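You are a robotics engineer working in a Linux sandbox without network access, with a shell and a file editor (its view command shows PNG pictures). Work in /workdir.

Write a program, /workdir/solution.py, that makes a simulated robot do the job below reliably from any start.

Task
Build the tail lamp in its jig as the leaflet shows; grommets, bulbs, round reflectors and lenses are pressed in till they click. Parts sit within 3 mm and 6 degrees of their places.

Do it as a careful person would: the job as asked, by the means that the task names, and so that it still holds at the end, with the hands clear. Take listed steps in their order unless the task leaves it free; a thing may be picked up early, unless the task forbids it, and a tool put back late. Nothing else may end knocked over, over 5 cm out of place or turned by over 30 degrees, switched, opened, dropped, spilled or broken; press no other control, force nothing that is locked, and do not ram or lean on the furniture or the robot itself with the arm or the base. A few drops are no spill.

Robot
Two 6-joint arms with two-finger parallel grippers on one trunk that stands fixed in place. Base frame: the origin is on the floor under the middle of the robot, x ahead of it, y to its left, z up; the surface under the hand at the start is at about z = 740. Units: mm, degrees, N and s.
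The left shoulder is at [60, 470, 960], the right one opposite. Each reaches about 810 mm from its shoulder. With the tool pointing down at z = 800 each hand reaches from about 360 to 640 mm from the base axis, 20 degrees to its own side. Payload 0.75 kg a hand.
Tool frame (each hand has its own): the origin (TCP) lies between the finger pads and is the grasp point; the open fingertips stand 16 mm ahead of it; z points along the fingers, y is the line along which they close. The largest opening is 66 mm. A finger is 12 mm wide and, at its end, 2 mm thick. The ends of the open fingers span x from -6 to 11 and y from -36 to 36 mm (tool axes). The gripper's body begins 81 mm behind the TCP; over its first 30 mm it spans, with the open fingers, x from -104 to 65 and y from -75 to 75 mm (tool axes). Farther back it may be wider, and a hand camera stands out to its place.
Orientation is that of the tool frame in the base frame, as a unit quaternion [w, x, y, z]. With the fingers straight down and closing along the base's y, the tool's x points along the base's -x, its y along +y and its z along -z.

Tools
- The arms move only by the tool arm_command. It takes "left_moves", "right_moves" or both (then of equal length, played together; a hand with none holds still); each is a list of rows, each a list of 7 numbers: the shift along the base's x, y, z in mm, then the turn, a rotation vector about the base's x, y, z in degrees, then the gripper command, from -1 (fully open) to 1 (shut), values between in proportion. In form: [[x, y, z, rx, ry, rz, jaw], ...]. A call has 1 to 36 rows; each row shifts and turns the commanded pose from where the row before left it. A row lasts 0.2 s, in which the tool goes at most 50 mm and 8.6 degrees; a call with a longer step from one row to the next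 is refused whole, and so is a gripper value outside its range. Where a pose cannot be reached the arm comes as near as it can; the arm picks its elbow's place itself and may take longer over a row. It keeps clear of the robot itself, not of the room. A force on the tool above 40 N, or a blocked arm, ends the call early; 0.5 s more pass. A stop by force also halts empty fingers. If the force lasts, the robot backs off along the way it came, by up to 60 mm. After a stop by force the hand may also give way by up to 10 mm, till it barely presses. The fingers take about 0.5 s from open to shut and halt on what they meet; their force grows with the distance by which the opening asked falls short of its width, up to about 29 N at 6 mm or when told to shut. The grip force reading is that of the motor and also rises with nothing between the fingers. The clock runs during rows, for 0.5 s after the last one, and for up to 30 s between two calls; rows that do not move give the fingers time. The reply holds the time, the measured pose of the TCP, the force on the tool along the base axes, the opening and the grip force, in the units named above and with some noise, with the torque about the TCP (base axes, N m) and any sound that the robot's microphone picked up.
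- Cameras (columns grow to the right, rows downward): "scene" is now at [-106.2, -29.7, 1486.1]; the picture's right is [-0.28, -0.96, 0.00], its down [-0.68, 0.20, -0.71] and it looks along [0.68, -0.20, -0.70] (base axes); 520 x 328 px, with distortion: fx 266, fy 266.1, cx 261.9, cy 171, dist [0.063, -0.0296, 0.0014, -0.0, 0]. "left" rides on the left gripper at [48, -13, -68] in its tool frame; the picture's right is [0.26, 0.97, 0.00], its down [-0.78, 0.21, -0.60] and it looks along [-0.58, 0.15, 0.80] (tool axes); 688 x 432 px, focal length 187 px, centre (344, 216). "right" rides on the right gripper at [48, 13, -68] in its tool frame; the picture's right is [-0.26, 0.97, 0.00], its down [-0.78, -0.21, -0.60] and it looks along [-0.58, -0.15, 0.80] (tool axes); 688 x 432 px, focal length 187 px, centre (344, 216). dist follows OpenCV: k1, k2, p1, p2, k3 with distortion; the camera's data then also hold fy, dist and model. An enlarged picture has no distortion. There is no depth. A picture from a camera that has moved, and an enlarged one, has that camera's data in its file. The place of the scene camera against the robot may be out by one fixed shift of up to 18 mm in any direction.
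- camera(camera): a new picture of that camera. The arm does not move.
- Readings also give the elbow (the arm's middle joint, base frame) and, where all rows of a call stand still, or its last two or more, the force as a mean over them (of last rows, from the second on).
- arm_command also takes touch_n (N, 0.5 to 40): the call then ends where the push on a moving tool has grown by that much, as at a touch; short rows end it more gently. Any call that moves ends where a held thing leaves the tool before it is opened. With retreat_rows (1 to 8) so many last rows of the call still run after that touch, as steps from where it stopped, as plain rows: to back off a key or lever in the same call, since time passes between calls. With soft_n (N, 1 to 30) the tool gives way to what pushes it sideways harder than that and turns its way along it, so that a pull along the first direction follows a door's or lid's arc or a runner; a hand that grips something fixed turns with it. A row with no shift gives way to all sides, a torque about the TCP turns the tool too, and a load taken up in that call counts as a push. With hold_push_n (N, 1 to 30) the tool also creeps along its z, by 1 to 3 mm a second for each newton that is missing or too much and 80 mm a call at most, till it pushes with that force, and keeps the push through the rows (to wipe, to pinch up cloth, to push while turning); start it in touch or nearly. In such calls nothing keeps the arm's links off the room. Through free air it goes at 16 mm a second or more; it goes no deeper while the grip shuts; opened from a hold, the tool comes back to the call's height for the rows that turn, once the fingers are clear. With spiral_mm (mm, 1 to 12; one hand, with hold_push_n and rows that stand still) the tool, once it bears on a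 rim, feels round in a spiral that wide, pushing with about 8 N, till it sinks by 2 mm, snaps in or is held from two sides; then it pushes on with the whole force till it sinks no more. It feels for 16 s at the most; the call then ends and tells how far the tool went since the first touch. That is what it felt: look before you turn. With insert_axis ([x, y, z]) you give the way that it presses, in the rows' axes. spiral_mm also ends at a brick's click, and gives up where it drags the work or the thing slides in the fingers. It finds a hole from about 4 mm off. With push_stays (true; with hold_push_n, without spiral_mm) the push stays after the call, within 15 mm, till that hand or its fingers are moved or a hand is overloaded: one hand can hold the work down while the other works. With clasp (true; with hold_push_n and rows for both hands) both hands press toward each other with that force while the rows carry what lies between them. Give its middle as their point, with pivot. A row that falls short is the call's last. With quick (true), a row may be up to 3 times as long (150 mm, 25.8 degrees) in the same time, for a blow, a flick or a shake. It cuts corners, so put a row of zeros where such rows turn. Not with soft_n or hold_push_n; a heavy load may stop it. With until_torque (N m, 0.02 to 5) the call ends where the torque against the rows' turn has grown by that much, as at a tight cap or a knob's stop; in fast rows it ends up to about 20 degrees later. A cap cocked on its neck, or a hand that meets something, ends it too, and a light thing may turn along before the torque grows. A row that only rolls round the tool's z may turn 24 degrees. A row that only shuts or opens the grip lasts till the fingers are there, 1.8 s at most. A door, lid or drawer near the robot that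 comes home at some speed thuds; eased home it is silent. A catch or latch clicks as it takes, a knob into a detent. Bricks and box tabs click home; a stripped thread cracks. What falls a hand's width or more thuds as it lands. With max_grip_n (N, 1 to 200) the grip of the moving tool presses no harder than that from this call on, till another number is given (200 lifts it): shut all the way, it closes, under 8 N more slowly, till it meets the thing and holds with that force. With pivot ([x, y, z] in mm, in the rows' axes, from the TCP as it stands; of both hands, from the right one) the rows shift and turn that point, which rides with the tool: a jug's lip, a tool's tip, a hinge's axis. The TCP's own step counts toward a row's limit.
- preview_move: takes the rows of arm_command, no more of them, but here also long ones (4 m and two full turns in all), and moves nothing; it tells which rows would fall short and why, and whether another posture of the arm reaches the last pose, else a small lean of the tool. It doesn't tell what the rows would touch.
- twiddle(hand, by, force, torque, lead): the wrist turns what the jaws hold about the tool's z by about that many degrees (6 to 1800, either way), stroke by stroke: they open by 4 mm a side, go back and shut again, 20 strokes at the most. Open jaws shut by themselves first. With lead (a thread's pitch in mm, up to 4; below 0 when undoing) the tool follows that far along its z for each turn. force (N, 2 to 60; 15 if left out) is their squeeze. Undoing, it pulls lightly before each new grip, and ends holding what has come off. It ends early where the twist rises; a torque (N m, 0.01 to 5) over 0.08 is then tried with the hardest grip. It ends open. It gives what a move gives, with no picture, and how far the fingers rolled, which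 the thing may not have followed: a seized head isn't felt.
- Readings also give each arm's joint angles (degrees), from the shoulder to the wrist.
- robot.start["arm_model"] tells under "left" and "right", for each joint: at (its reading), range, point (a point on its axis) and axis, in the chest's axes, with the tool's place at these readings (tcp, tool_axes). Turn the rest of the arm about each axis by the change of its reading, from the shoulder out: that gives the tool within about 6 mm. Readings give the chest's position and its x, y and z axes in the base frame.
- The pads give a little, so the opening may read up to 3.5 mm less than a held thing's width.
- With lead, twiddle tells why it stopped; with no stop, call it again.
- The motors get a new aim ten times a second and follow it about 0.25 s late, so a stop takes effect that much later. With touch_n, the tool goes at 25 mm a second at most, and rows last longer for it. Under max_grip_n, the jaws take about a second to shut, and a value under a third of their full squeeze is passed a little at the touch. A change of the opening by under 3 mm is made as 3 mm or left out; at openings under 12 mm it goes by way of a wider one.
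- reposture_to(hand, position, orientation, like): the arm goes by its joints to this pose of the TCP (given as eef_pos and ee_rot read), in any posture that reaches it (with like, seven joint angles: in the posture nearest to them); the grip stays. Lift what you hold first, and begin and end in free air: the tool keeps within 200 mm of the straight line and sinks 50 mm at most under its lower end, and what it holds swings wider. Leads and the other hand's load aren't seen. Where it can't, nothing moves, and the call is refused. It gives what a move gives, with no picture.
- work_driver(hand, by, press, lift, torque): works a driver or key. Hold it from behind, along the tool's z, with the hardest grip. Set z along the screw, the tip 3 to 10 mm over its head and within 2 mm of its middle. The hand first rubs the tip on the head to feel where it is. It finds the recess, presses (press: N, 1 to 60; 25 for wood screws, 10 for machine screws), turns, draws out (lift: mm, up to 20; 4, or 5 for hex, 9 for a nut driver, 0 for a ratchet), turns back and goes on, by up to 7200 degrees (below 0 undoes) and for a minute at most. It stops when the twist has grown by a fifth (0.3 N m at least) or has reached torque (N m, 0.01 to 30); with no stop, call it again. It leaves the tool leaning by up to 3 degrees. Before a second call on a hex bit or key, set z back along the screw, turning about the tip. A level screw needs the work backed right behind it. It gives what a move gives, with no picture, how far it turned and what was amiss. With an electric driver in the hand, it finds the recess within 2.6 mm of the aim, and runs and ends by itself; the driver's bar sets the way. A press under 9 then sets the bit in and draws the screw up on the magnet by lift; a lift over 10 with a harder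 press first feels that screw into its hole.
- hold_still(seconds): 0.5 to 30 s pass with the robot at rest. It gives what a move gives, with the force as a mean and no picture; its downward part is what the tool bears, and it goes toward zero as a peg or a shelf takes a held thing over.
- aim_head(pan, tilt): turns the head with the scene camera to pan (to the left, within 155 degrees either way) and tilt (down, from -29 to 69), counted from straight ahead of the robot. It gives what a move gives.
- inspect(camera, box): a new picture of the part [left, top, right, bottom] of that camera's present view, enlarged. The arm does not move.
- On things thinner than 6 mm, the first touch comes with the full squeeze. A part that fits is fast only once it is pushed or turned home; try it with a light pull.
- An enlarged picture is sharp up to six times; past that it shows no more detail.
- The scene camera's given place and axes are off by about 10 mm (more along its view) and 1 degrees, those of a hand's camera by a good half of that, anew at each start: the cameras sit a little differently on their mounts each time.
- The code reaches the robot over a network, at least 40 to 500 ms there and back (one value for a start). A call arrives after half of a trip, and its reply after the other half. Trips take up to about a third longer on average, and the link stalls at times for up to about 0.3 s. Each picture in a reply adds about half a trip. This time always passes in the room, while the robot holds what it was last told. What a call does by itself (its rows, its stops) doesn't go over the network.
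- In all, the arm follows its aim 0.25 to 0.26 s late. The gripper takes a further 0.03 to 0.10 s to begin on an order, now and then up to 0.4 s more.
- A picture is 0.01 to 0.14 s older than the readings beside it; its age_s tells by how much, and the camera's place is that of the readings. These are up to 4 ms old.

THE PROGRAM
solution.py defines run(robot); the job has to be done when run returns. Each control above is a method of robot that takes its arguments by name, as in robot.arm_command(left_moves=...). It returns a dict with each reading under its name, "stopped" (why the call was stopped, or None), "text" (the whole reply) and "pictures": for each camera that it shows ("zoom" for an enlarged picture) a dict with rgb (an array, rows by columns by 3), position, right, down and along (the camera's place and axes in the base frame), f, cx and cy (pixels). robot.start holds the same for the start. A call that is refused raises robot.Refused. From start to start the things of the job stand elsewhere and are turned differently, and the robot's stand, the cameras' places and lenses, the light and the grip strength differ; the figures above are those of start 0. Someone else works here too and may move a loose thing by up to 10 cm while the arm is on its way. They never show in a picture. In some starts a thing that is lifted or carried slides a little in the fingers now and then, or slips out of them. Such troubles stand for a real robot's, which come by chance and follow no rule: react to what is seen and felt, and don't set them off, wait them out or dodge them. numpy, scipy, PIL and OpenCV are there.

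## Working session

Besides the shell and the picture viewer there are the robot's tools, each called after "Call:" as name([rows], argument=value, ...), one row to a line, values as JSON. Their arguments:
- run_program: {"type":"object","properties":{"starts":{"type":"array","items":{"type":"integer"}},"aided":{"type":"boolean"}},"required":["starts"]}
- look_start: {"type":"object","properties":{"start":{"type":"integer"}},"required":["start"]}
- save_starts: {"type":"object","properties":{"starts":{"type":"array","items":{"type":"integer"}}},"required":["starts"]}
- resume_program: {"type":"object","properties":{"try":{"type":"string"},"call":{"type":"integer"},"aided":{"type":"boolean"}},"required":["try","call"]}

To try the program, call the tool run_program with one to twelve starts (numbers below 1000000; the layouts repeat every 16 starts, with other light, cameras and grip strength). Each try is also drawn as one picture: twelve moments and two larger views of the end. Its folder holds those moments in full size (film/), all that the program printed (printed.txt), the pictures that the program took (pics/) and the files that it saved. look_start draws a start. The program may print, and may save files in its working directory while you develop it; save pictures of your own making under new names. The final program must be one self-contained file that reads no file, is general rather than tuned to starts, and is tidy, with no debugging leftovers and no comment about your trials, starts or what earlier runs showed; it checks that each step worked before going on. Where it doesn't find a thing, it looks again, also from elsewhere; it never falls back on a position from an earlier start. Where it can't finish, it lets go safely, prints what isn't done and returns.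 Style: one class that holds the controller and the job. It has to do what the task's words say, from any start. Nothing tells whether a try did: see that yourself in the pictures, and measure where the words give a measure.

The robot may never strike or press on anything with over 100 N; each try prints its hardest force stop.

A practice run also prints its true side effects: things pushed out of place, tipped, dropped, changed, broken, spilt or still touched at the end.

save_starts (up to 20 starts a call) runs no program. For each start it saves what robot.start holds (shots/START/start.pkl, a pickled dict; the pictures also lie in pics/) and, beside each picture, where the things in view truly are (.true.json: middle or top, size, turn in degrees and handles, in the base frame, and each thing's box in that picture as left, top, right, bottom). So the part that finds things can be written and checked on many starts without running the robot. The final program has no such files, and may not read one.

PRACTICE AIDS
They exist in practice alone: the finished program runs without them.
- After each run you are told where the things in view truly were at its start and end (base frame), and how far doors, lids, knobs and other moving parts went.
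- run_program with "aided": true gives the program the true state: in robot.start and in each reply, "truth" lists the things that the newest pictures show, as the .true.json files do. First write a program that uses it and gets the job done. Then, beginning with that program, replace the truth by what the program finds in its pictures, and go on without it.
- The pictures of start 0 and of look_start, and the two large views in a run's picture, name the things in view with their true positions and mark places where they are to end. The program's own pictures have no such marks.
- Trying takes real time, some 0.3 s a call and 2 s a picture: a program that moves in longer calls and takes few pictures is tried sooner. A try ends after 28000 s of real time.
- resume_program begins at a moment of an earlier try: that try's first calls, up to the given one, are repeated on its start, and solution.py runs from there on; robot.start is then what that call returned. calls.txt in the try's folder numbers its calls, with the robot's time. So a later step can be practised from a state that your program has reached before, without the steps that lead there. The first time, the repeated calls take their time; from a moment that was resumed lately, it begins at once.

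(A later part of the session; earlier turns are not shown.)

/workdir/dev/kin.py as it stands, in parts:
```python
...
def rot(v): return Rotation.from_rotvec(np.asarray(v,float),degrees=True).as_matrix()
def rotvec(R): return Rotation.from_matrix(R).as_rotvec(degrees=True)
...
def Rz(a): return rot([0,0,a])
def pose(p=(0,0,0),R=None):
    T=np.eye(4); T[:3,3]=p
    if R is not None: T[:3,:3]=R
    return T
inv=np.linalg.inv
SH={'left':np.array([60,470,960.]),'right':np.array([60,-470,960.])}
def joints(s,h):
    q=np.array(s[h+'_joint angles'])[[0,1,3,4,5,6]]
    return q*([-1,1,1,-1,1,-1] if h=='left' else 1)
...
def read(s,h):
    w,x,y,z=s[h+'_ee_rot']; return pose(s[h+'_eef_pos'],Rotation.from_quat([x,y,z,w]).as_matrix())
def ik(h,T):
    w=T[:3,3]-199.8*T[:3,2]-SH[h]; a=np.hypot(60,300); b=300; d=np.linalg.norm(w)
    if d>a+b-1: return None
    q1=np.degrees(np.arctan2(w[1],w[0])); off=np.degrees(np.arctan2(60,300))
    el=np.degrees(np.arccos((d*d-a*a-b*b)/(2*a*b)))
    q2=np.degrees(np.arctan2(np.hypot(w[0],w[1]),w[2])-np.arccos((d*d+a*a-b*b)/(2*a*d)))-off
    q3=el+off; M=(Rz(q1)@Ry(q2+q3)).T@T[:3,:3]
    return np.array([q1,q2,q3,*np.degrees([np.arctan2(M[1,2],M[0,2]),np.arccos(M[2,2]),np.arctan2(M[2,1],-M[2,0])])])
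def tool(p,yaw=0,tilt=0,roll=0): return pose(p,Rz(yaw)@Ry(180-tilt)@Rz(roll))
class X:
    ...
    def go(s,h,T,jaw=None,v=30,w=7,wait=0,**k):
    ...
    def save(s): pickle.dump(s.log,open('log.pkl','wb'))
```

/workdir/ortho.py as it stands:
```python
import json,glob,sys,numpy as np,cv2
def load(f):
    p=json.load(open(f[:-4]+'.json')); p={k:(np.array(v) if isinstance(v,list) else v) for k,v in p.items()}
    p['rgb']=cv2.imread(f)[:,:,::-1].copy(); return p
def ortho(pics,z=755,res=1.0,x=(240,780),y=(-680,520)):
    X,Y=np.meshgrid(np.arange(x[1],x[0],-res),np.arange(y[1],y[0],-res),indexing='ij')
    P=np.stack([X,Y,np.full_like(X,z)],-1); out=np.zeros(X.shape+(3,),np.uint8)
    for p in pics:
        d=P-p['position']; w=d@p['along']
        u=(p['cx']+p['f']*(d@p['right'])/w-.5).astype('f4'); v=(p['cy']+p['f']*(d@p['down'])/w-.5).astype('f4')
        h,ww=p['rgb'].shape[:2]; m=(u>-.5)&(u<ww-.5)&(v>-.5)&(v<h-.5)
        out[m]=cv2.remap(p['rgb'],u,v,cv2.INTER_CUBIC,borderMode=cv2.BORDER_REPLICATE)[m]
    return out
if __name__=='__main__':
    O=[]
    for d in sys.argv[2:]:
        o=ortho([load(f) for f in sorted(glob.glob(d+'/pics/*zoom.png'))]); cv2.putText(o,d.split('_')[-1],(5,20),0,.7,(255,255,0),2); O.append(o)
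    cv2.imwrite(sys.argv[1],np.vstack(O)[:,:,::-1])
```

View /workdir/v/a.png

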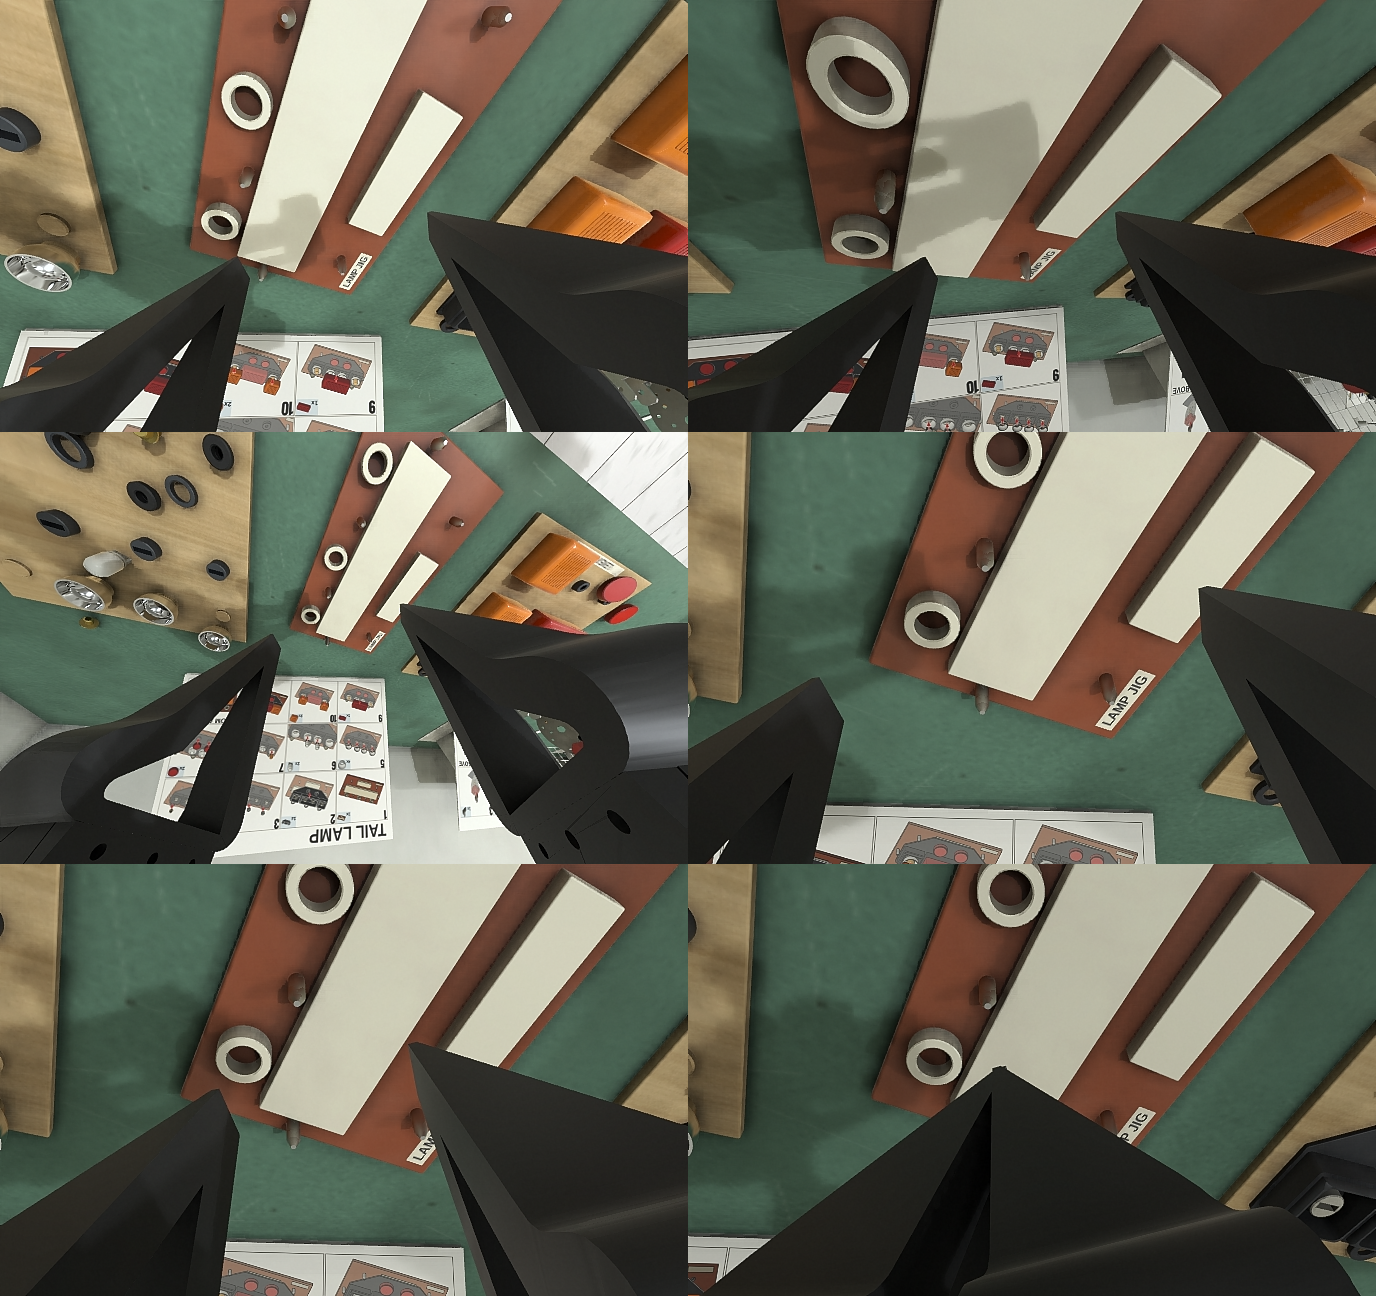

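```bash
cd /workdir; cat > dev/vis.py <<'EOF'
def unit(v):
    return v / np.maximum(np.linalg.norm(v, axis=-1, keepdims=True), 1e-9)
def apply(T, points):
    return np.asarray(points, float) @ T[:3, :3].T + T[:3, 3]
def loft(rings):
    V = np.asarray(rings, float)
    W = np.roll(V, -1, 1)
    quads = np.stack([V[:-1], W[:-1], W[1:], V[1:]], 2).reshape(-1, 4, 3)
    normals = unit(np.cross(quads[:, 2] - quads[:, 0], quads[:, 3] - quads[:, 1]))
    face = np.arange(len(quads)).reshape(len(V) - 1, -1)
    first = 0 if np.allclose(V[0], V[-1]) else 1
    ends = np.concatenate([np.stack([V, W], 2)[first:-1].reshape(-1, 2, 3), np.stack([V[:-1], V[1:]], 2).reshape(-1, 2, 3)])
    sides = np.concatenate([np.stack([face, np.roll(face, 1, 0)], 2)[first:].reshape(-1, 2), np.stack([face, np.roll(face, 1, 1)], 2).reshape(-1, 2)])
    sharp = (normals[sides[:, 0]] * normals[sides[:, 1]]).sum(1) < 0.8
    centre = (V.min((0, 1)) + V.max((0, 1))) / 2
    return dict(quads=quads, normals=normals, ends=ends, sides=sides, sharp=sharp, centre=centre, radius=np.linalg.norm(V - centre, axis=2).max())
def lathe(profile, x=0, y=0, n=24):
    a = np.arange(n) * 2 * np.pi / n
    return loft([np.c_[x + r * np.cos(a), y + r * np.sin(a), np.full(n, z)] for r, z in profile])
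def tube(inner, outer, z0, z1, x=0, y=0):
    return lathe([(inner, z0), (outer, z0), (outer, z1), (inner, z1), (inner, z0)], x, y)
def frame(profile, x=0, y=0):
    return loft([[(x + a, y + b, z), (x - a, y + b, z), (x - a, y - b, z), (x + a, y - b, z)] for a, b, z in profile])
def block(a, b, z0, z1, x=0, y=0):
    return frame([(0, 0, z0), (a, b, z0), (a, b, z1), (0, 0, z1)], x, y)
def plate(outline, z0, z1):
    o = np.asarray(outline, float); m = o * 0 + o.mean(0)
    return loft([np.c_[r, np.full(len(o), z)] for r, z in ((m, z0), (o, z0), (o, z1), (m, z1))])
def campose(p):
    U,_,Vt=np.linalg.svd(np.c_[p['right'],p['down'],p['along']]); return pose(p['position'],U@Vt)
def project(pic, P):
    return pic['f'] * P[..., :2] / np.maximum(P[..., 2:], 1) + [pic['cx'] - 0.5, pic['cy'] - 0.5]
def hidden(P, bodies, slack=0.8):
    out = np.zeros(len(P), bool)
    dist = np.linalg.norm(P, axis=1)
    for model, T in bodies:
        eye = inv(T)[:3, 3]
        rays = unit(P) @ T[:3, :3]
        for s in model:
            c = s['centre'] - eye
            near = np.flatnonzero(~out & (c @ c - (rays @ c) ** 2 < s['radius'] ** 2))
            if not len(near):
                continue
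            Q = s['quads'] - eye
            height = (Q[:, 0] * s['normals']).sum(1)
            front = height < 0
            Q, r = Q[front], rays[near]
            inside = (r @ np.cross(Q, np.roll(Q, -1, 1)).reshape(-1, 3).T <= 1e-6).reshape(len(r), -1, 4).all(2)
            i, j = np.nonzero(inside)
            depth = height[front][j] / np.minimum((r[i] * s['normals'][front][j]).sum(1), -1e-9)
            out[near[i[depth < dist[near[i]] - slack]]] = True
    return out
def contour(pic, model, T, others=(), step=6, ids=False):
    eye = inv(T)[:3, 3]
    keep = []
    for s in model:
        facing = (((eye - s['quads'][:, 0]) * s['normals']).sum(1) > 0)[s['sides']]
        keep.append((facing[:, 0] != facing[:, 1]) | (facing[:, 0] & s['sharp']))
    keep = np.flatnonzero(np.concatenate(keep))
    ends = np.concatenate([s['ends'] for s in model])[keep]
    E = apply(T, ends)
    length = np.linalg.norm(unit(E[:, 0]) - unit(E[:, 1]), axis=1) * pic['f'] + 1e-6
    total = np.cumsum(length)
    at = np.arange(step / 2, total[-1], step)
    i = np.searchsorted(total, at)
    t = 1 - (total[i] - at) / length[i]
    d = np.linalg.norm(E[i], axis=2)
    t = t * d[:, 0] / (t * d[:, 0] + (1 - t) * d[:, 1])
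    D = ends[i, 1] - ends[i, 0]
    P = ends[i, 0] + t[:, None] * D
    C = apply(T, P)
    uv = project(pic, C)
    h, w = pic['rgb'].shape[:2]
    ok = np.flatnonzero((C[:, 2] > 15) & (uv > 3).all(1) & (uv < [w - 4, h - 4]).all(1))
    ok = ok[~hidden(C[ok], [(model, T), *others])]
    if ids: return P[ok], unit(D[ok]), keep[i[ok]], t[ok]
    return P[ok], unit(D[ok])
def gradients(pic):
    if 'grad' not in pic:
        img = cv2.GaussianBlur(np.log(pic['rgb'].astype('f4') + 25), (0, 0), 0.9)
        pic['grad'] = [cv2.Sobel(img, -1, 1, 0) / 8, cv2.Sobel(img, -1, 0, 1) / 8]
    return pic['grad']
def normals(pic, T, P, D):
    uv = project(pic, apply(T, P))
    t = unit(project(pic, apply(T, P + 0.1 * D)) - uv)
    return uv, np.c_[-t[:, 1], t[:, 0]]
def strength(pic, uv, n, reach):
    s = np.arange(-reach, reach + 0.1, 0.5)
    at = (uv[:, None] + s[:, None] * n[:, None]).astype('f4')
    t = np.c_[n[:, 1], -n[:, 0]].astype('f4')[:, None]
    gx, gy = (sum(cv2.remap(g, at + k * t, None, cv2.INTER_CUBIC) for k in (-2, 0, 2)) / 3 for g in gradients(pic))
    a, b = n[:, 0, None, None], n[:, 1, None, None]
    across = np.linalg.norm(gx * a + gy * b, axis=2)
    along = np.linalg.norm(gx * b - gy * a, axis=2)
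    return s, across, along
def match(pic, uv, n, reach):
    s, e, along = strength(pic, uv, n, reach + 1)
    mid = e[:, 1:-1]
    clean = np.maximum(mid - 1.5 * along[:, 1:-1], 0)
    good = clean ** 2 / (clean ** 2 + 0.025 ** 2) * (mid >= e[:, :-2]) * (mid > e[:, 2:])
    k = (good * clean ** 0.3 * np.exp(-(s[1:-1] / reach) ** 2 * 1.5)).argmax(1)
    i = np.arange(len(k))
    l, c, r = e[i, k], e[i, k + 1], e[i, k + 2]
    return s[k + 1] + np.clip(0.25 * (r - l) / np.maximum(2 * c - l - r, 1e-6), -.25, .25), good[i, k]
def jacobian(pic, T, P, n):
    C = apply(T, P)
    g = pic['f'] / C[:, 2:] * np.c_[n, -(n * C[:, :2]).sum(1) / C[:, 2]] @ T[:3, :3]
    return np.c_[g, np.radians(np.cross(P, g))]
def nudge(T, d): return T @ pose(d[:3], rot(d[3:]))
def gap(A, B):
    D = inv(A) @ B; return np.r_[D[:3, 3], rotvec(D[:3, :3])]
def fit(pic, model, T, others=(), reaches=(20, 14, 10, 7, 5, 3, 2, 2), sd=(20,) * 3 + (6,) * 3):
    T0 = T; info = np.diag(1 / np.square(np.array(sd, float)))
    for reach in reaches:
        P, D = contour(pic, model, T, others)
        if len(P) < 6: return T, 0
        uv, n = normals(pic, T, P, D)
        off, good = match(pic, uv, n, reach)
        J = jacobian(pic, T, P, n); d = np.zeros(6); back = gap(T, T0)
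        for scale in reach * np.array([1, .6, .4, .3, .25]):
            w = good / (1 + ((off - J @ d) / scale) ** 2) ** 2 / scale ** 2 / 4
            d = np.linalg.solve(J.T * w @ J + info, J.T @ (w * off) + info @ back)
        T = nudge(T, d)
    return T, float(np.mean(good * (np.abs(off - J @ d) < 1)))
def draw(pic, bodies, sc=1, img=None, step=3):
    img = cv2.resize(pic['rgb'], None, fx=sc, fy=sc, interpolation=cv2.INTER_CUBIC) if img is None else img
    cols=[(0,255,0),(0,255,255),(255,0,255),(255,255,0)]
    for k,(m, T) in enumerate(bodies):
        P, D = contour(pic, m, T, bodies[:k]+bodies[k+1:], step=step/sc)
        for u, v in (project(pic, apply(T, P)) + .5) * sc: img[int(v), int(u)] = cols[k%4]
    return img
def sheet(I, cols, name='v/a.png', sc=1):
    I=[cv2.resize(i,None,fx=sc,fy=sc,interpolation=cv2.INTER_AREA) for i in I]
    h=max(i.shape[0] for i in I); w=max(i.shape[1] for i in I); M=np.zeros((-(-len(I)//cols)*h,cols*w,3),'u1')
    for k,i in enumerate(I): M[k//cols*h:k//cols*h+i.shape[0],k%cols*w:k%cols*w+i.shape[1]]=i
    cv2.imwrite(name,M[:,:,::-1])
EOF
cat > dev/lib.py <<'EOF'
import sys,glob,json
exec(open('/workdir/dev/kin.py').read()); exec(open('/workdir/dev/vis.py').read())
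sys.path.insert(0,'/workdir')
from ortho import load,ortho
np.set_printoptions(precision=2,suppress=True,linewidth=170)
def bundle(make,par,views,fixed=(),reaches=(6,4,3,2,2,1.5),sd=3,others=None):
    """views: list of [pic,T]; refine par (dict) and each T"""
    keys=[k for k in par if k not in fixed]; p0=dict(par)
    ends=lambda m: np.concatenate([s['ends'] for s in m])
    for reach in reaches:
        m=make(**par); E=ends(m); dE=np.array([(ends(make(**{**par,k:par[k]+.01}))-E)/.01 for k in keys])
        K=len(keys); N=K+6*len(views); rows=[];offs=[];goods=[]
        for vi,v in enumerate(views):
            pic,T=v[:2]
            P,D,e,t=contour(pic,m,T,v[2] if len(v)>2 else (),step=4,ids=True)
            if len(P)<3: continue
            uv,n=normals(pic,T,P,D); off,good=match(pic,uv,n,reach); J=jacobian(pic,T,P,n)
            A=np.zeros((len(P),N)); A[:,K+6*vi:K+6*vi+6]=J
            dP=dE[:,e,0]*(1-t[:,None])+dE[:,e,1]*t[:,None]; A[:,:K]=(dP*J[:,:3]).sum(2).T
            rows.append(A);offs.append(off);goods.append(good)
        A=np.vstack(rows);off=np.concatenate(offs);good=np.concatenate(goods); d=np.zeros(N)
        info=np.r_[np.full(K,1/sd**2),np.full(N-K,1/100)]; back=np.r_[[p0[k]-par[k] for k in keys],np.zeros(N-K)]
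        for sc in reach*np.array([1,.6,.4,.3]):
            w=good/(1+((off-A@d)/sc)**2)**2/sc**2/4
            H=A.T*w@A+np.diag(info); d=np.linalg.solve(H,A.T@(w*off)+info*back)
        for i,k in enumerate(keys): par[k]+=d[i]
        for vi,v in enumerate(views): v[1]=nudge(v[1],d[K+6*vi:K+6*vi+6])
    S=np.sqrt(np.diag(inv(H))); r=off-A@d
    print(' '.join('%s=%.2f(%.2f)'%(k,par[k],S[i]) for i,k in enumerate(keys)),'| inl %.2f med %.2f'%(np.mean(good*(abs(r)<1)),np.median(abs(r[good>.5]))))
    return par
EOF
cat > dev/c1.py <<'EOF'
from lib import *
def jig(a=135,y0=-81,y1=81,t=8,la=117,lb=24,ly=20,h=18,sa=49,sb=14,sy=-44,sh=18,rx=92,ry=64,ri=9,ro=14,rh=18,p1x=46,p1y=56,p2x=128,p2y=20,p3x=93,p3y=-45,pr=4,ph=24,pt=1.5,H=32):
    m=[block(a,(y1-y0)/2,0,t,0,(y0+y1)/2),block(la,lb,t,h,0,ly),block(sa,sb,t,sh,0,sy)]
    m+=[tube(ri,ro,t,rh,x,ry) for x in(-rx,0,rx)]
    m+=[lathe([(0,t),(pr,t),(pr,ph),(pt,H),(0,H)],s*x,y,16) for s in(-1,1) for x,y in((p1x,p1y),(p2x,p2y),(p3x,p3y))]
    return m
if __name__=='__main__':
    L=pickle.load(open('runs/008_start0/log.pkl','rb'))
    W=pose([422,-130,740],Rz(174)); m=jig(); I=[]
    for p in L[:16]:
        T0=inv(campose(p))@W; t=time.time()
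        T,sc=fit(p,m,T0,reaches=(40,30,30,20,14,10,7,5,3)); print(round(sc,2),gap(T0,T),round(time.time()-t,2)); I.append(draw(p,[(m,T)],step=2))
    sheet([I[i] for i in(0,1,4,6)],2)
EOF
python3 dev/c1.py
```

```text
0.45 [-7.62 -3.92  6.22  6.29  2.48  4.32] 0.13
0.41 [-5.61 -5.05  4.28  4.3   2.29  4.69] 0.2
0.37 [-3.26 -7.63  3.55  4.59  1.97  4.18] 0.14
0.39 [-1.84 -5.3   7.62  0.54  0.19  4.21] 0.14
0.29 [-0.99 -2.97  2.18  1.56 -0.15  3.61] 0.24
0.37 [ -5.22 -12.98   4.68  -1.36   1.75   4.95] 0.27
0.35 [ -2.24 -12.26   5.62   4.99   1.81   4.69] 0.2
0.43 [-6.56 -7.2   3.36  2.79  3.13  4.19] 0.15
0.45 [-5.71 -3.93  3.39  2.59  2.09  3.03] 0.14
0.51 [-18.28  -2.3   -9.05   1.34   1.7    4.66] 0.08
0.34 [ -2.38 -13.28  11.25   0.15  -0.48   4.58] 0.24
0.42 [ 0.85 -5.11 13.58  4.15  2.09  4.81] 0.23
0.45 [-1.51 -3.31  1.18  2.94  2.25  4.64] 0.2
0.45 [ 0.84 -7.93  7.7   0.86  0.64  4.68] 0.16
0.4 [-5.44 -5.45  4.08  4.17  2.34  4.63] 0.2
0.43 [-7.45 -4.64  6.3   6.1   2.41  4.43] 0.17
```

View /workdir/v/a.png

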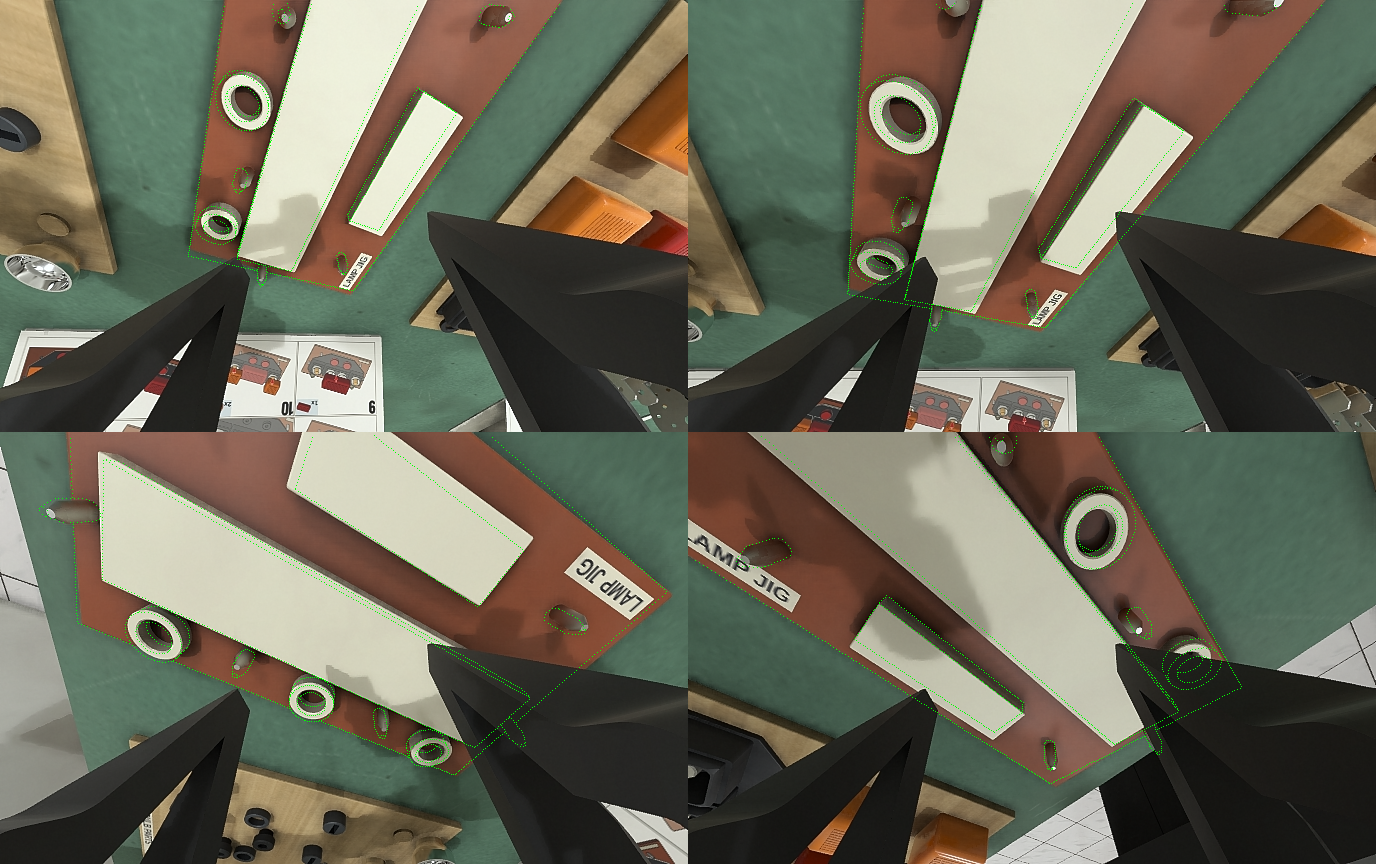

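```bash
cd /workdir; cat >> dev/vis.py <<'EOF'
def stitch(tiles):
    f = tiles[0]['f']
    h, w = tiles[0]['rgb'].shape[:2]
    cx, cy = (max(t[k] for t in tiles) for k in ('cx', 'cy'))
    size = int(cx - min(t['cx'] for t in tiles) + w), int(cy - min(t['cy'] for t in tiles) + h)
    total, weight = np.zeros((size[1], size[0], 3), 'f4'), np.zeros((size[1], size[0], 1), 'f4')
    feather = np.outer(*[np.minimum(np.minimum(np.arange(n), np.arange(n)[::-1]), 8) + .01 for n in (h, w)]).astype('f4')
    for t in tiles:
        k = f / t['f']
        M = np.array([[k, 0, cx - .5 - k * (t['cx'] - .5)], [0, k, cy - .5 - k * (t['cy'] - .5)]])
        img = cv2.warpAffine(t['rgb'].astype('f4'), M, size, flags=cv2.INTER_CUBIC, borderMode=cv2.BORDER_REPLICATE)
        a = cv2.warpAffine(feather, M, size)[..., None]
        both = ((a > 1) & (weight > 1))[..., 0]
        if both.any():
            img *= np.median(total[both] / weight[both] / np.maximum(img[both], 1), axis=0)
        total += a * img
        weight += a
    return dict(tiles[0], cx=cx, cy=cy, rgb=np.clip(total / np.maximum(weight, 1e-6), 0, 255).astype('u1'))
EOF
cat >> dev/lib.py <<'EOF'
def survey(i):
    d=glob.glob(f'/workdir/runs/00[567]_start{i}')[0]
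    p=stitch([load(f) for f in sorted(glob.glob(d+'/pics/*zoom.png'))]); p['truth']=pickle.load(open(d+'/truth.pkl','rb')); return p
def truthpose(t): return pose([*t['centre'][:2],t['foot_top_z'][0]],Rz(t['yaw']))
EOF
cat > dev/c2.py <<'EOF'
from c1 import *
import inspect
par={k:float(v.default) for k,v in inspect.signature(jig).parameters.items()}
par.update(lb=25,ly=19,sb=15,sy=-45,sa=50,ry=63,y1=80,y0=-80)
L=pickle.load(open('runs/008_start0/log.pkl','rb'))
W=pose([422,-130,740],Rz(174)); m=jig(**par); V=[]; T0s=[]
for p in L[:16]+[survey(i) for i in range(16)]:
    W=truthpose(p['truth'][0]); T0=inv(campose(p))@W; T0s.append(W)
    T,sc=fit(p,m,T0,reaches=(40,30,30,20,14,10,7,5,3),sd=(20,20,20,6,6,6) if 'cam' in p else (20,20,20,1,1,1)); V.append([p,T])
bundle(jig,par,V,fixed=('a','y1'))
m=jig(**par)
for v in V:
    v[1],sc=fit(v[0],m,v[1]); v[0]['sc']=sc
bundle(jig,par,[v for v in V if v[0]['sc']>.4],fixed=('a','y1'))
for (p,T),W in zip(V,T0s):
    C=W@inv(T)
    if 'cam' in p:
        R=read(p['state'],'right'); M=inv(R)@campose(p); Tt=C@inv(M)
        print('%.2f'%p['sc'],joints(p['state'],'right').round(),'dpos',(Tt-R)[:3,3],'drot',rotvec(Tt[:3,:3]@R[:3,:3].T),'tool',gap(R,Tt),M[:3,3])
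    else: print('%.2f'%p['sc'],gap(campose(p),C))
EOF
python3 dev/c2.py
```

```text
y0=-79.20(0.06) t=3.81(0.06) la=116.79(0.04) lb=25.73(0.01) ly=15.19(0.03) h=14.81(0.06) sa=49.40(0.03) sb=15.73(0.02) sy=-48.29(0.05) sh=15.07(0.07) rx=91.13(0.03) ry=58.79(0.03) ri=8.81(0.02) ro=13.91(0.01) rh=14.65(0.07) p1x=45.57(0.04) p1y=49.37(0.04) p2x=127.25(0.09) p2y=16.19(0.06) p3x=92.89(0.06) p3y=-47.69(0.06) pr=4.01(0.02) ph=19.27(0.17) pt=0.36(0.10) H=27.27(0.20) | inl 0.80 med 0.16
y0=-78.34(0.06) t=0.15(0.06) la=115.61(0.03) lb=25.42(0.01) ly=15.67(0.03) h=12.19(0.06) sa=48.90(0.03) sb=15.59(0.02) sy=-47.10(0.05) sh=12.44(0.06) rx=90.18(0.03) ry=58.79(0.03) ri=8.72(0.02) ro=13.73(0.01) rh=12.01(0.06) p1x=45.07(0.04) p1y=49.42(0.04) p2x=125.75(0.07) p2y=16.64(0.06) p3x=91.96(0.07) p3y=-46.68(0.07) pr=3.87(0.02) ph=16.81(0.17) pt=0.27(0.11) H=24.76(0.24) | inl 0.82 med 0.16
0.93 [43. 25. 88. -1. 58.  4.] dpos [ -3.32  -2.93 -13.94] drot [ 0.85  1.99 -4.55] tool [ 6.65 -0.16 13.03 -1.14  1.02  4.8 ] [ 47.12  12.74 -66.37]
0.87 [43. 30. 91. -1. 49.  4.] dpos [ -2.81  -3.69 -12.84] drot [ 0.8   1.98 -4.75] tool [ 6.77 -1.05 11.81 -0.98  1.03  5.01] [ 47.04  12.78 -66.36]
0.88 [ 44.  24. 109.  -7.  18.  10.] dpos [ -0.37  -5.07 -14.26] drot [ 1.34  2.43 -4.62] tool [10.04 -3.59 10.75 -0.01  1.02  5.29] [ 47.35  12.9  -66.49]
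0.86 [44. 36. 80. -1. 64. 43.] dpos [ -1.22  -1.61 -11.72] drot [ 0.45  1.44 -4.73] tool [ 1.27 -1.39 11.74 -0.46  1.52  4.71] [ 46.81  13.17 -66.34]
0.80 [44. 36. 80. -1. 66. 94.] dpos [  2.18  -1.88 -11.97] drot [ 0.18  1.19 -4.71] tool [-2.63  0.73 12.01  0.87  1.03  4.67] [ 47.54  13.51 -66.52]
0.85 [ 43.  36.  80.   1.  65. -47.] dpos [ -4.29  -6.65 -11.53] drot [ 0.29  1.84 -4.68] tool [ 6.63  4.05 11.63 -1.84 -0.39  4.67] [ 46.98  11.88 -66.5 ]
0.77 [  43.   36.   79.    1.   66. -107.] dpos [ -1.09  -9.16 -11.87] drot [-0.12  1.71 -4.66] tool [ 3.98  8.18 11.97 -0.85 -1.52  4.65] [ 47.89  12.   -66.45]
0.86 [ 35.  30.  96.  31.  44. -76.] dpos [ -2.75  -4.61 -10.57] drot [ 0.62  3.07 -4.18] tool [ 8.63  2.52  7.73 -1.03 -0.76  5.06] [ 47.51  12.11 -66.61]
0.92 [38. 36. 84. -4. 42. 11.] dpos [ -3.26  -3.71 -13.4 ] drot [ 1.42  2.08 -4.57] tool [ 8.9  -1.56 11.05 -0.61  1.09  5.07] [ 47.47  12.97 -66.43]
0.92 [43. 38. 79. -3. 34.  6.] dpos [ -1.93  -6.01 -14.47] drot [ 1.53  2.57 -4.24] tool [11.73 -3.44 10.   -0.37  1.    5.08] [ 47.67  12.75 -65.91]
0.70 [50. 27. 97. -0. 57.  1.] dpos [ -1.94  -3.65 -12.26] drot [ 0.14  1.55 -4.89] tool [ 3.91 -0.87 12.3  -1.32  0.91  4.88] [ 47.18  12.49 -66.77]
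0.70 [ 43.   8. 125.   6.  28. -12.] dpos [ -1.35  -2.14 -13.47] drot [ 0.98  2.44 -4.72] tool [ 6.8  -0.4  11.9  -0.81  0.79  5.28] [ 47.74  12.97 -66.02]
0.70 [ 27.   7. 117.  17.  41. -44.] dpos [ -3.71   0.29 -12.73] drot [ 1.44  2.64 -4.38] tool [ 5.76  3.13 11.54 -1.39 -0.01  5.13] [ 47.24  12.64 -66.28]
0.83 [ 51.  28.  99. -30.  42.  72.] dpos [  1.32  -4.91 -14.34] drot [ 1.34  1.   -4.92] tool [ 4.9  -4.64 13.64  0.85  1.09  5.  ] [ 47.74  13.16 -66.4 ]
0.82 [44. 30. 92. -1. 49.  4.] dpos [ -2.8   -3.48 -12.35] drot [ 0.75  1.99 -4.76] tool [ 6.41 -0.88 11.43 -1.01  1.05  5.  ] [ 47.02  12.64 -66.03]
0.89 [44. 26. 88. -1. 58.  4.] dpos [ -3.43  -3.06 -13.71] drot [ 0.78  1.99 -4.6 ] tool [ 6.52 -0.15 12.91 -1.19  1.03  4.82] [ 47.01  12.74 -66.37]
0.92 [-3.05  4.93 12.94  0.44  0.21 -0.34]
0.84 [ 9.59  2.11 -3.52 -0.71 -0.03 -0.17]
0.37 [ -0.53 -21.25  40.04  -2.13   0.12  -1.4 ]
0.52 [ 28.14 -37.64  -3.71  -2.46  -1.12   0.07]
0.88 [13.36 -2.94  8.41 -0.48  0.54 -0.16]
0.89 [-10.37  -3.29  18.58   0.23   0.49  -0.38]
0.54 [ 35.27 -42.06   5.57  -2.09  -1.71  -0.51]
0.95 [ 2.13 -3.26 26.85  0.53 -0.69  0.45]
0.92 [-7.82  2.33 36.16 -0.07  0.52  0.45]
0.92 [ -8.54 -13.63  34.06  -0.48  -0.17  -0.15]
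0.90 [-1.96 14.43 28.84  0.39  0.63  0.49]
0.90 [ 9.39 -0.08 28.14 -0.42  0.37 -0.12]
0.79 [-2.61  2.61 38.9   0.48  0.88  0.8 ]
0.93 [ 3.62  3.06 26.11 -0.42 -0.5  -0.72]
0.86 [-10.84 -12.09  15.43  -0.51   0.41   0.8 ]
0.84 [12.51 14.15 15.54  0.71  0.11 -0.04]
```

```bash
cd /workdir
cat >> dev/kin.py <<'EOF'
MOUNT={'left':pose([48,-13,-68],rot([-31.16,-23.92,72.4])),'right':pose([48,13,-68],rot([-25.7,-33.45,100.85]))}
def boxfor(T,P,r,f=187.1,c=(344,216),mz=6):
    d=(inv(T)@np.r_[P,1])[:3]; u=c[0]+f*d[0]/d[2]; v=c[1]+f*d[1]/d[2]
    hh=min(c[1],max(c[1]/mz,f*r/d[2])); hw=hh*c[0]/c[1]; u=np.clip(u,hw,2*c[0]-hw); v=np.clip(v,hh,2*c[1]-hh)
    return [u-hw,v-hh,u+hw,v+hh]
def closeups(x,h,P,r,tag,views,up=55):
    P=np.array(P,float); az=np.degrees(np.arctan2(*(P-SH[h])[1::-1]))
    x.go(h,tool(P+[0,0,130],az,15))
    for dy,tl in views:
        T=tool(P+[0,0,up],az+dy,tl); T[:3,3]+=Rz(az+dy)@[-up*np.tan(np.radians(tl+18)),0,0]
        if ik(h,T) is None: continue
        x.go(h,T,wait=2); x.pic(h,boxfor(read(x.s,h)@MOUNT[h],P+[0,0,8],r),tag); x.log[-1]['P']=P
    x.go(h,tool(P+[0,0,130],az,15))
EOF
cat > dev/e2.py <<'EOF'
def run(robot):
    x=X(robot); jig=robot.start['truth'][0]['centre']
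    V=[(0,0),(0,30),(60,25),(-60,25),(0,-20),(120,10)]
    x.go('left',tool([300,450,1020]))
    if jig[0]==422:
        h='right'
        robot.aim_head(pan=-25,tilt=45); p=x.pic('scene'); C=pose(p['position'],np.c_[p['right'],p['down'],p['along']])
        P=np.array([330,-150,1050.]); ray=P-p['position']; ray/=np.linalg.norm(ray)
        z=np.cross([0,0,1],ray); z/=np.linalg.norm(z); R=np.c_[ray,np.cross(z,ray),z]
        for a in (0,90,170):
            T=pose(P,R@Rz(a)); print(ik(h,T)); x.go(h,T,wait=2); T=read(x.s,h)
            x.pic('scene',boxfor(C,(T@[0,0,-70,1])[:3],125,266,(260,164)),'grip'); x.pic('scene',boxfor(C,(T@[0,0,-30,1])[:3],60,266,(260,164)),'gripz')
        x.go(h,pose(P,R))
        for P,r,tag in (([555,-394,762],45,'bowl'),([372,-364,761],35,'collar'),([345,-408,770],40,'bulb'),([365,-312,757],35,'grommet'),([627,-503,749],35,'collarL')):
            closeups(x,h,P,r,tag,V,up=70)
        x.go(h,tool([300,-450,1020]))
        for P,r,tag in (([530,169,764],100,'housing'),([412,87,767],60,'amber'),([410,217,767],80,'red'),([322,232,758],45,'refl')):
            closeups(x,'left',P,r,tag,V,up=70)
    elif jig[0]==480:
        closeups(x,'right',[354,-161,750],40,'bulbL',V,up=60)
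        closeups(x,'left',[332,455,749],45,'reflU',V,up=60)
    else:
        closeups(x,'right',[549,-485,758],45,'bowlL',V+[(90,25),(-90,25)],up=60)
    x.save()
EOF
cat dev/kin.py dev/e2.py > solution.py
```

```text
(no output)
```

Call:
run_program(starts=[0,3,10], aided=true)

```text
start 0: the program ran to its end; ended at 241 s after 134 calls; force stops 0; side effects: none; picture: runs/009_start0/film.png
truly, at the start (base frame, mm): lamp jig middle [422.0, -130.0, 756.0], turned 174.0 degrees; lamp housing middle [520.0, 169.0, 764.0], turned -89.0 degrees; reflector bowl middle [589.0, -327.0, 762.0], turned 82.0 degrees; reflector bowl middle [555.0, -394.0, 762.0], turned -90.0 degrees; reflector bowl middle [555.0, -466.0, 762.0], turned -90.0 degrees; reflector bowl middle [487.0, -624.0, 753.0], turned -118.0 degrees; steel collar middle [372.0, -364.0, 761.0], turned 92.0 degrees; steel collar middle [344.0, -451.0, 761.0], turned 167.0 degrees; steel collar middle [627.0, -503.0, 749.0], turned 110.0 degrees; amber bulb middle [316.0, -500.0, 770.0], turned -118.0 degrees; white bulb middle [501.0, -425.0, 770.0], turned -114.0 degrees; white bulb middle [345.0, -408.0, 770.0], turned 80.0 degrees; amber bulb middle [447.0, -558.0, 770.0], turned -76.0 degrees; amber lens middle [412.0, 87.0, 767.0], turned -89.0 degrees; red lens middle [410.0, 217.0, 767.0], turned -89.0 degrees; amber lens middle [327.0, 86.0, 767.0], turned -89.0 degrees
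truly, at the end (base frame, mm): lamp jig middle [422.0, -130.0, 756.0], turned 174.0 degrees; lamp housing middle [520.0, 169.0, 764.0], turned -89.0 degrees; reflector bowl middle [589.0, -327.0, 762.0], turned 82.0 degrees; reflector bowl middle [555.0, -394.0, 762.0], turned -90.0 degrees; reflector bowl middle [555.0, -466.0, 762.0], turned -90.0 degrees; reflector bowl middle [487.0, -624.0, 753.0], turned -118.0 degrees; steel collar middle [372.0, -364.0, 761.0], turned 92.0 degrees; steel collar middle [344.0, -451.0, 761.0], turned 167.0 degrees; steel collar middle [627.0, -503.0, 749.0], turned 110.0 degrees; amber bulb middle [316.0, -500.0, 770.0], turned -118.0 degrees; white bulb middle [501.0, -425.0, 770.0], turned -114.0 degrees; white bulb middle [345.0, -408.0, 770.0], turned 80.0 degrees; amber bulb middle [447.0, -558.0, 770.0], turned -76.0 degrees; amber lens middle [412.0, 87.0, 767.0], turned -89.0 degrees; red lens middle [410.0, 217.0, 767.0], turned -89.0 degrees; amber lens middle [327.0, 86.0, 767.0], turned -89.0 degrees
[ 29.35324446  -2.89160968 138.03028054 123.29321468  61.35340436
 169.91442395]
[  29.35324446   -2.89160968  138.03028054  123.29321468   61.35340436
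 -100.08557605]
[ 29.35324446  -2.89160968 138.03028054 123.29321468  61.35340436
 -20.08557605]

start 3: the program ran to its end; ended at 29 s after 29 calls; force stops 0; side effects: none; picture: runs/009_start3/film.png
truly, at the start (base frame, mm): lamp jig middle [480.0, -30.0, 756.0], turned -90.0 degrees; lamp housing middle [581.0, 319.0, 764.0], turned 91.0 degrees; reflector bowl middle [592.0, -224.0, 762.0], turned 7.0 degrees; reflector bowl middle [418.0, -278.0, 762.0], turned 74.0 degrees; reflector bowl middle [597.0, -363.0, 762.0], turned 129.0 degrees; reflector bowl middle [555.0, -438.0, 762.0], turned -90.0 degrees; steel collar middle [342.0, -250.0, 762.0], turned -90.0 degrees; steel collar middle [367.0, -370.0, 761.0], turned -22.0 degrees; steel collar middle [340.0, -479.0, 752.0], turned 58.0 degrees; amber bulb middle [354.0, -161.0, 750.0], turned -46.0 degrees; white bulb middle [515.0, -392.0, 759.0], turned -100.0 degrees; white bulb middle [452.0, -335.0, 770.0], turned 58.0 degrees; amber bulb middle [527.0, -505.0, 761.0], turned 144.0 degrees; amber lens middle [418.0, 190.0, 767.0], turned -90.0 degrees; red lens middle [430.0, 374.0, 767.0], turned 88.0 degrees; amber lens middle [331.0, 227.0, 767.0], turned -180.0 degrees
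truly, at the end (base frame, mm): lamp jig middle [480.0, -30.0, 756.0], turned -90.0 degrees; lamp housing middle [581.0, 319.0, 764.0], turned 91.0 degrees; reflector bowl middle [592.0, -224.0, 762.0], turned 7.0 degrees; reflector bowl middle [418.0, -278.0, 762.0], turned 74.0 degrees; reflector bowl middle [597.0, -363.0, 762.0], turned 129.0 degrees; reflector bowl middle [555.0, -438.0, 762.0], turned -90.0 degrees; steel collar middle [342.0, -250.0, 762.0], turned -90.0 degrees; steel collar middle [367.0, -370.0, 761.0], turned -22.0 degrees; steel collar middle [340.0, -479.0, 752.0], turned 58.0 degrees; amber bulb middle [354.0, -161.0, 750.0], turned -46.0 degrees; white bulb middle [515.0, -392.0, 759.0], turned -100.0 degrees; white bulb middle [452.0, -335.0, 770.0], turned 58.0 degrees; amber bulb middle [527.0, -505.0, 761.0], turned 144.0 degrees; amber lens middle [418.0, 190.0, 767.0], turned -90.0 degrees; red lens middle [430.0, 374.0, 767.0], turned 88.0 degrees; amber lens middle [331.0, 227.0, 767.0], turned -180.0 degrees

start 10: the program ran to its end; ended at 33 s after 19 calls; force stops 0; side effects: none; picture: runs/009_start10/film.png
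truly, at the start (base frame, mm): lamp jig middle [437.0, -50.0, 756.0], turned -1.0 degrees; lamp housing middle [564.0, 281.0, 764.0], turned -97.0 degrees; reflector bowl middle [550.0, -210.0, 762.0], turned -88.0 degrees; reflector bowl middle [553.0, -282.0, 762.0], turned -88.0 degrees; reflector bowl middle [555.0, -354.0, 762.0], turned -88.0 degrees; reflector bowl middle [549.0, -485.0, 758.0], turned -172.0 degrees; steel collar middle [374.0, -268.0, 761.0], turned 81.0 degrees; steel collar middle [337.0, -445.0, 761.0], turned -156.0 degrees; amber bulb middle [439.0, -427.0, 770.0], turned -160.0 degrees; white bulb middle [612.0, -282.0, 761.0], turned -75.0 degrees; white bulb middle [488.0, -318.0, 770.0], turned -25.0 degrees; amber bulb middle [494.0, -502.0, 750.0], turned 10.0 degrees; amber lens middle [403.0, 216.0, 767.0], turned -170.0 degrees; red lens middle [408.0, 322.0, 767.0], turned -89.0 degrees; amber lens middle [316.0, 272.0, 767.0], turned -114.0 degrees; round reflector middle [340.0, 368.0, 758.0], turned 55.0 degrees
truly, at the end (base frame, mm): lamp jig middle [437.0, -50.0, 756.0], turned -1.0 degrees; lamp housing middle [564.0, 281.0, 764.0], turned -97.0 degrees; reflector bowl middle [550.0, -210.0, 762.0], turned -88.0 degrees; reflector bowl middle [553.0, -282.0, 762.0], turned -88.0 degrees; reflector bowl middle [555.0, -354.0, 762.0], turned -88.0 degrees; reflector bowl middle [549.0, -485.0, 758.0], turned -172.0 degrees; steel collar middle [374.0, -268.0, 761.0], turned 81.0 degrees; steel collar middle [505.0, -278.0, 761.0], turned 119.0 degrees; steel collar middle [337.0, -445.0, 761.0], turned -156.0 degrees; amber bulb middle [439.0, -427.0, 770.0], turned -160.0 degrees; white bulb middle [612.0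, -282.0, 761.0], turned -75.0 degrees; white bulb middle [488.0, -318.0, 770.0], turned -25.0 degrees; amber bulb middle [494.0, -502.0, 750.0], turned 10.0 degrees; amber lens middle [403.0, 216.0, 767.0], turned -170.0 degrees; red lens middle [408.0, 322.0, 767.0], turned -89.0 degrees; amber lens middle [316.0, 272.0, 767.0], turned -114.0 degrees
```

```bash
cd /workdir; python3 - <<'EOF'
import sys; sys.path.insert(0,'dev')
from lib import *
L=pickle.load(open('runs/009_start0/log.pkl','rb'))
sheet([p['rgb'] for p in L if p['tag']=='grip']+[p['rgb'] for p in L if p['tag']=='gripz'],3)
EOF
```

```text
(no output)
```

View /workdir/v/a.png

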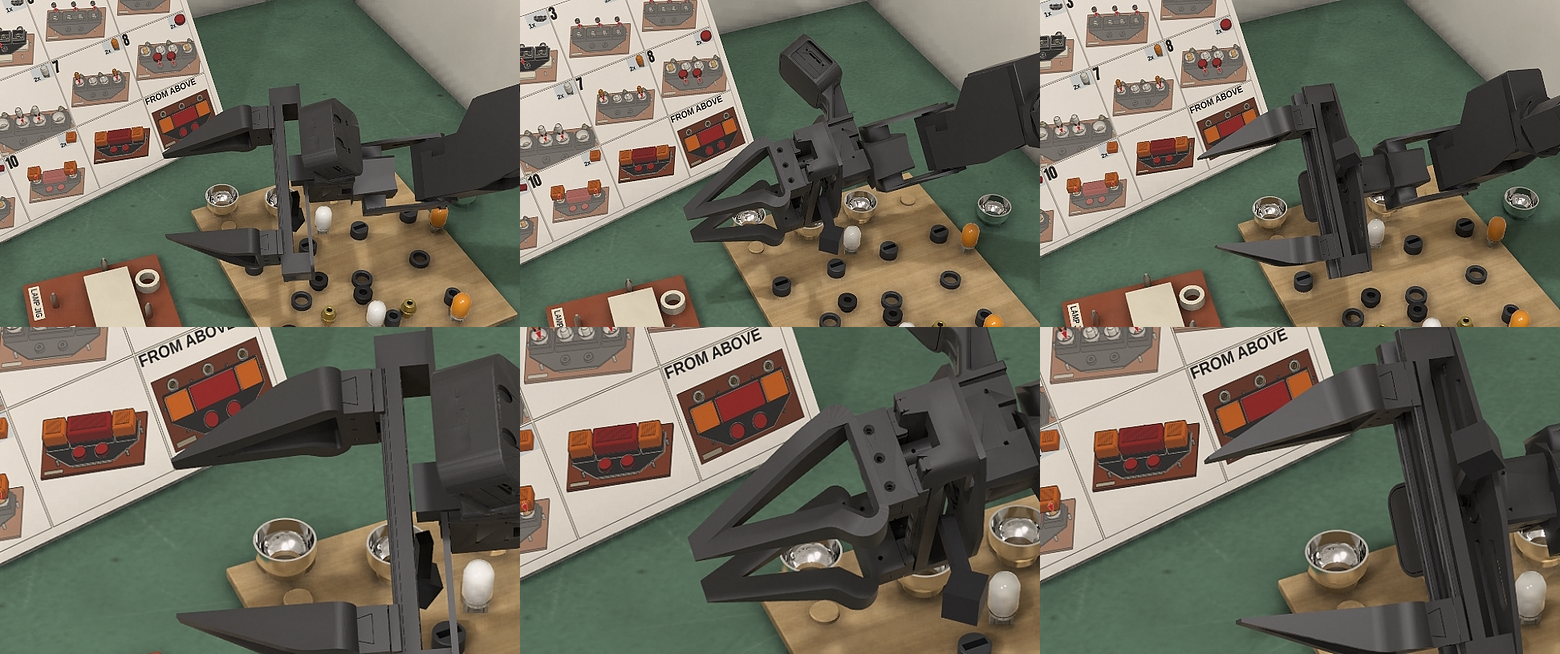

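```bash
cd /workdir
python3 - <<'EOF'
import sys; sys.path.insert(0,'dev')
from lib import *
L=sum([pickle.load(open(f'runs/009_start{i}/log.pkl','rb')) for i in (0,3,10)],[])
I=[]
for t in ('bowl','collar','bulb','grommet','collarL','refl','bulbL','reflU','bowlL'):
    S=[p for p in L if p['tag']==t]; print(t,len(S))
    I+=[S[k]['rgb'][:,100:588] for k in ((1,2) if len(S)>2 else (0,1))]
sheet(I,5,sc=.68)
EOF
```

```text
bowl 6
collar 6
bulb 6
grommet 6
collarL 4
refl 6
bulbL 6
reflU 6
bowlL 8
```

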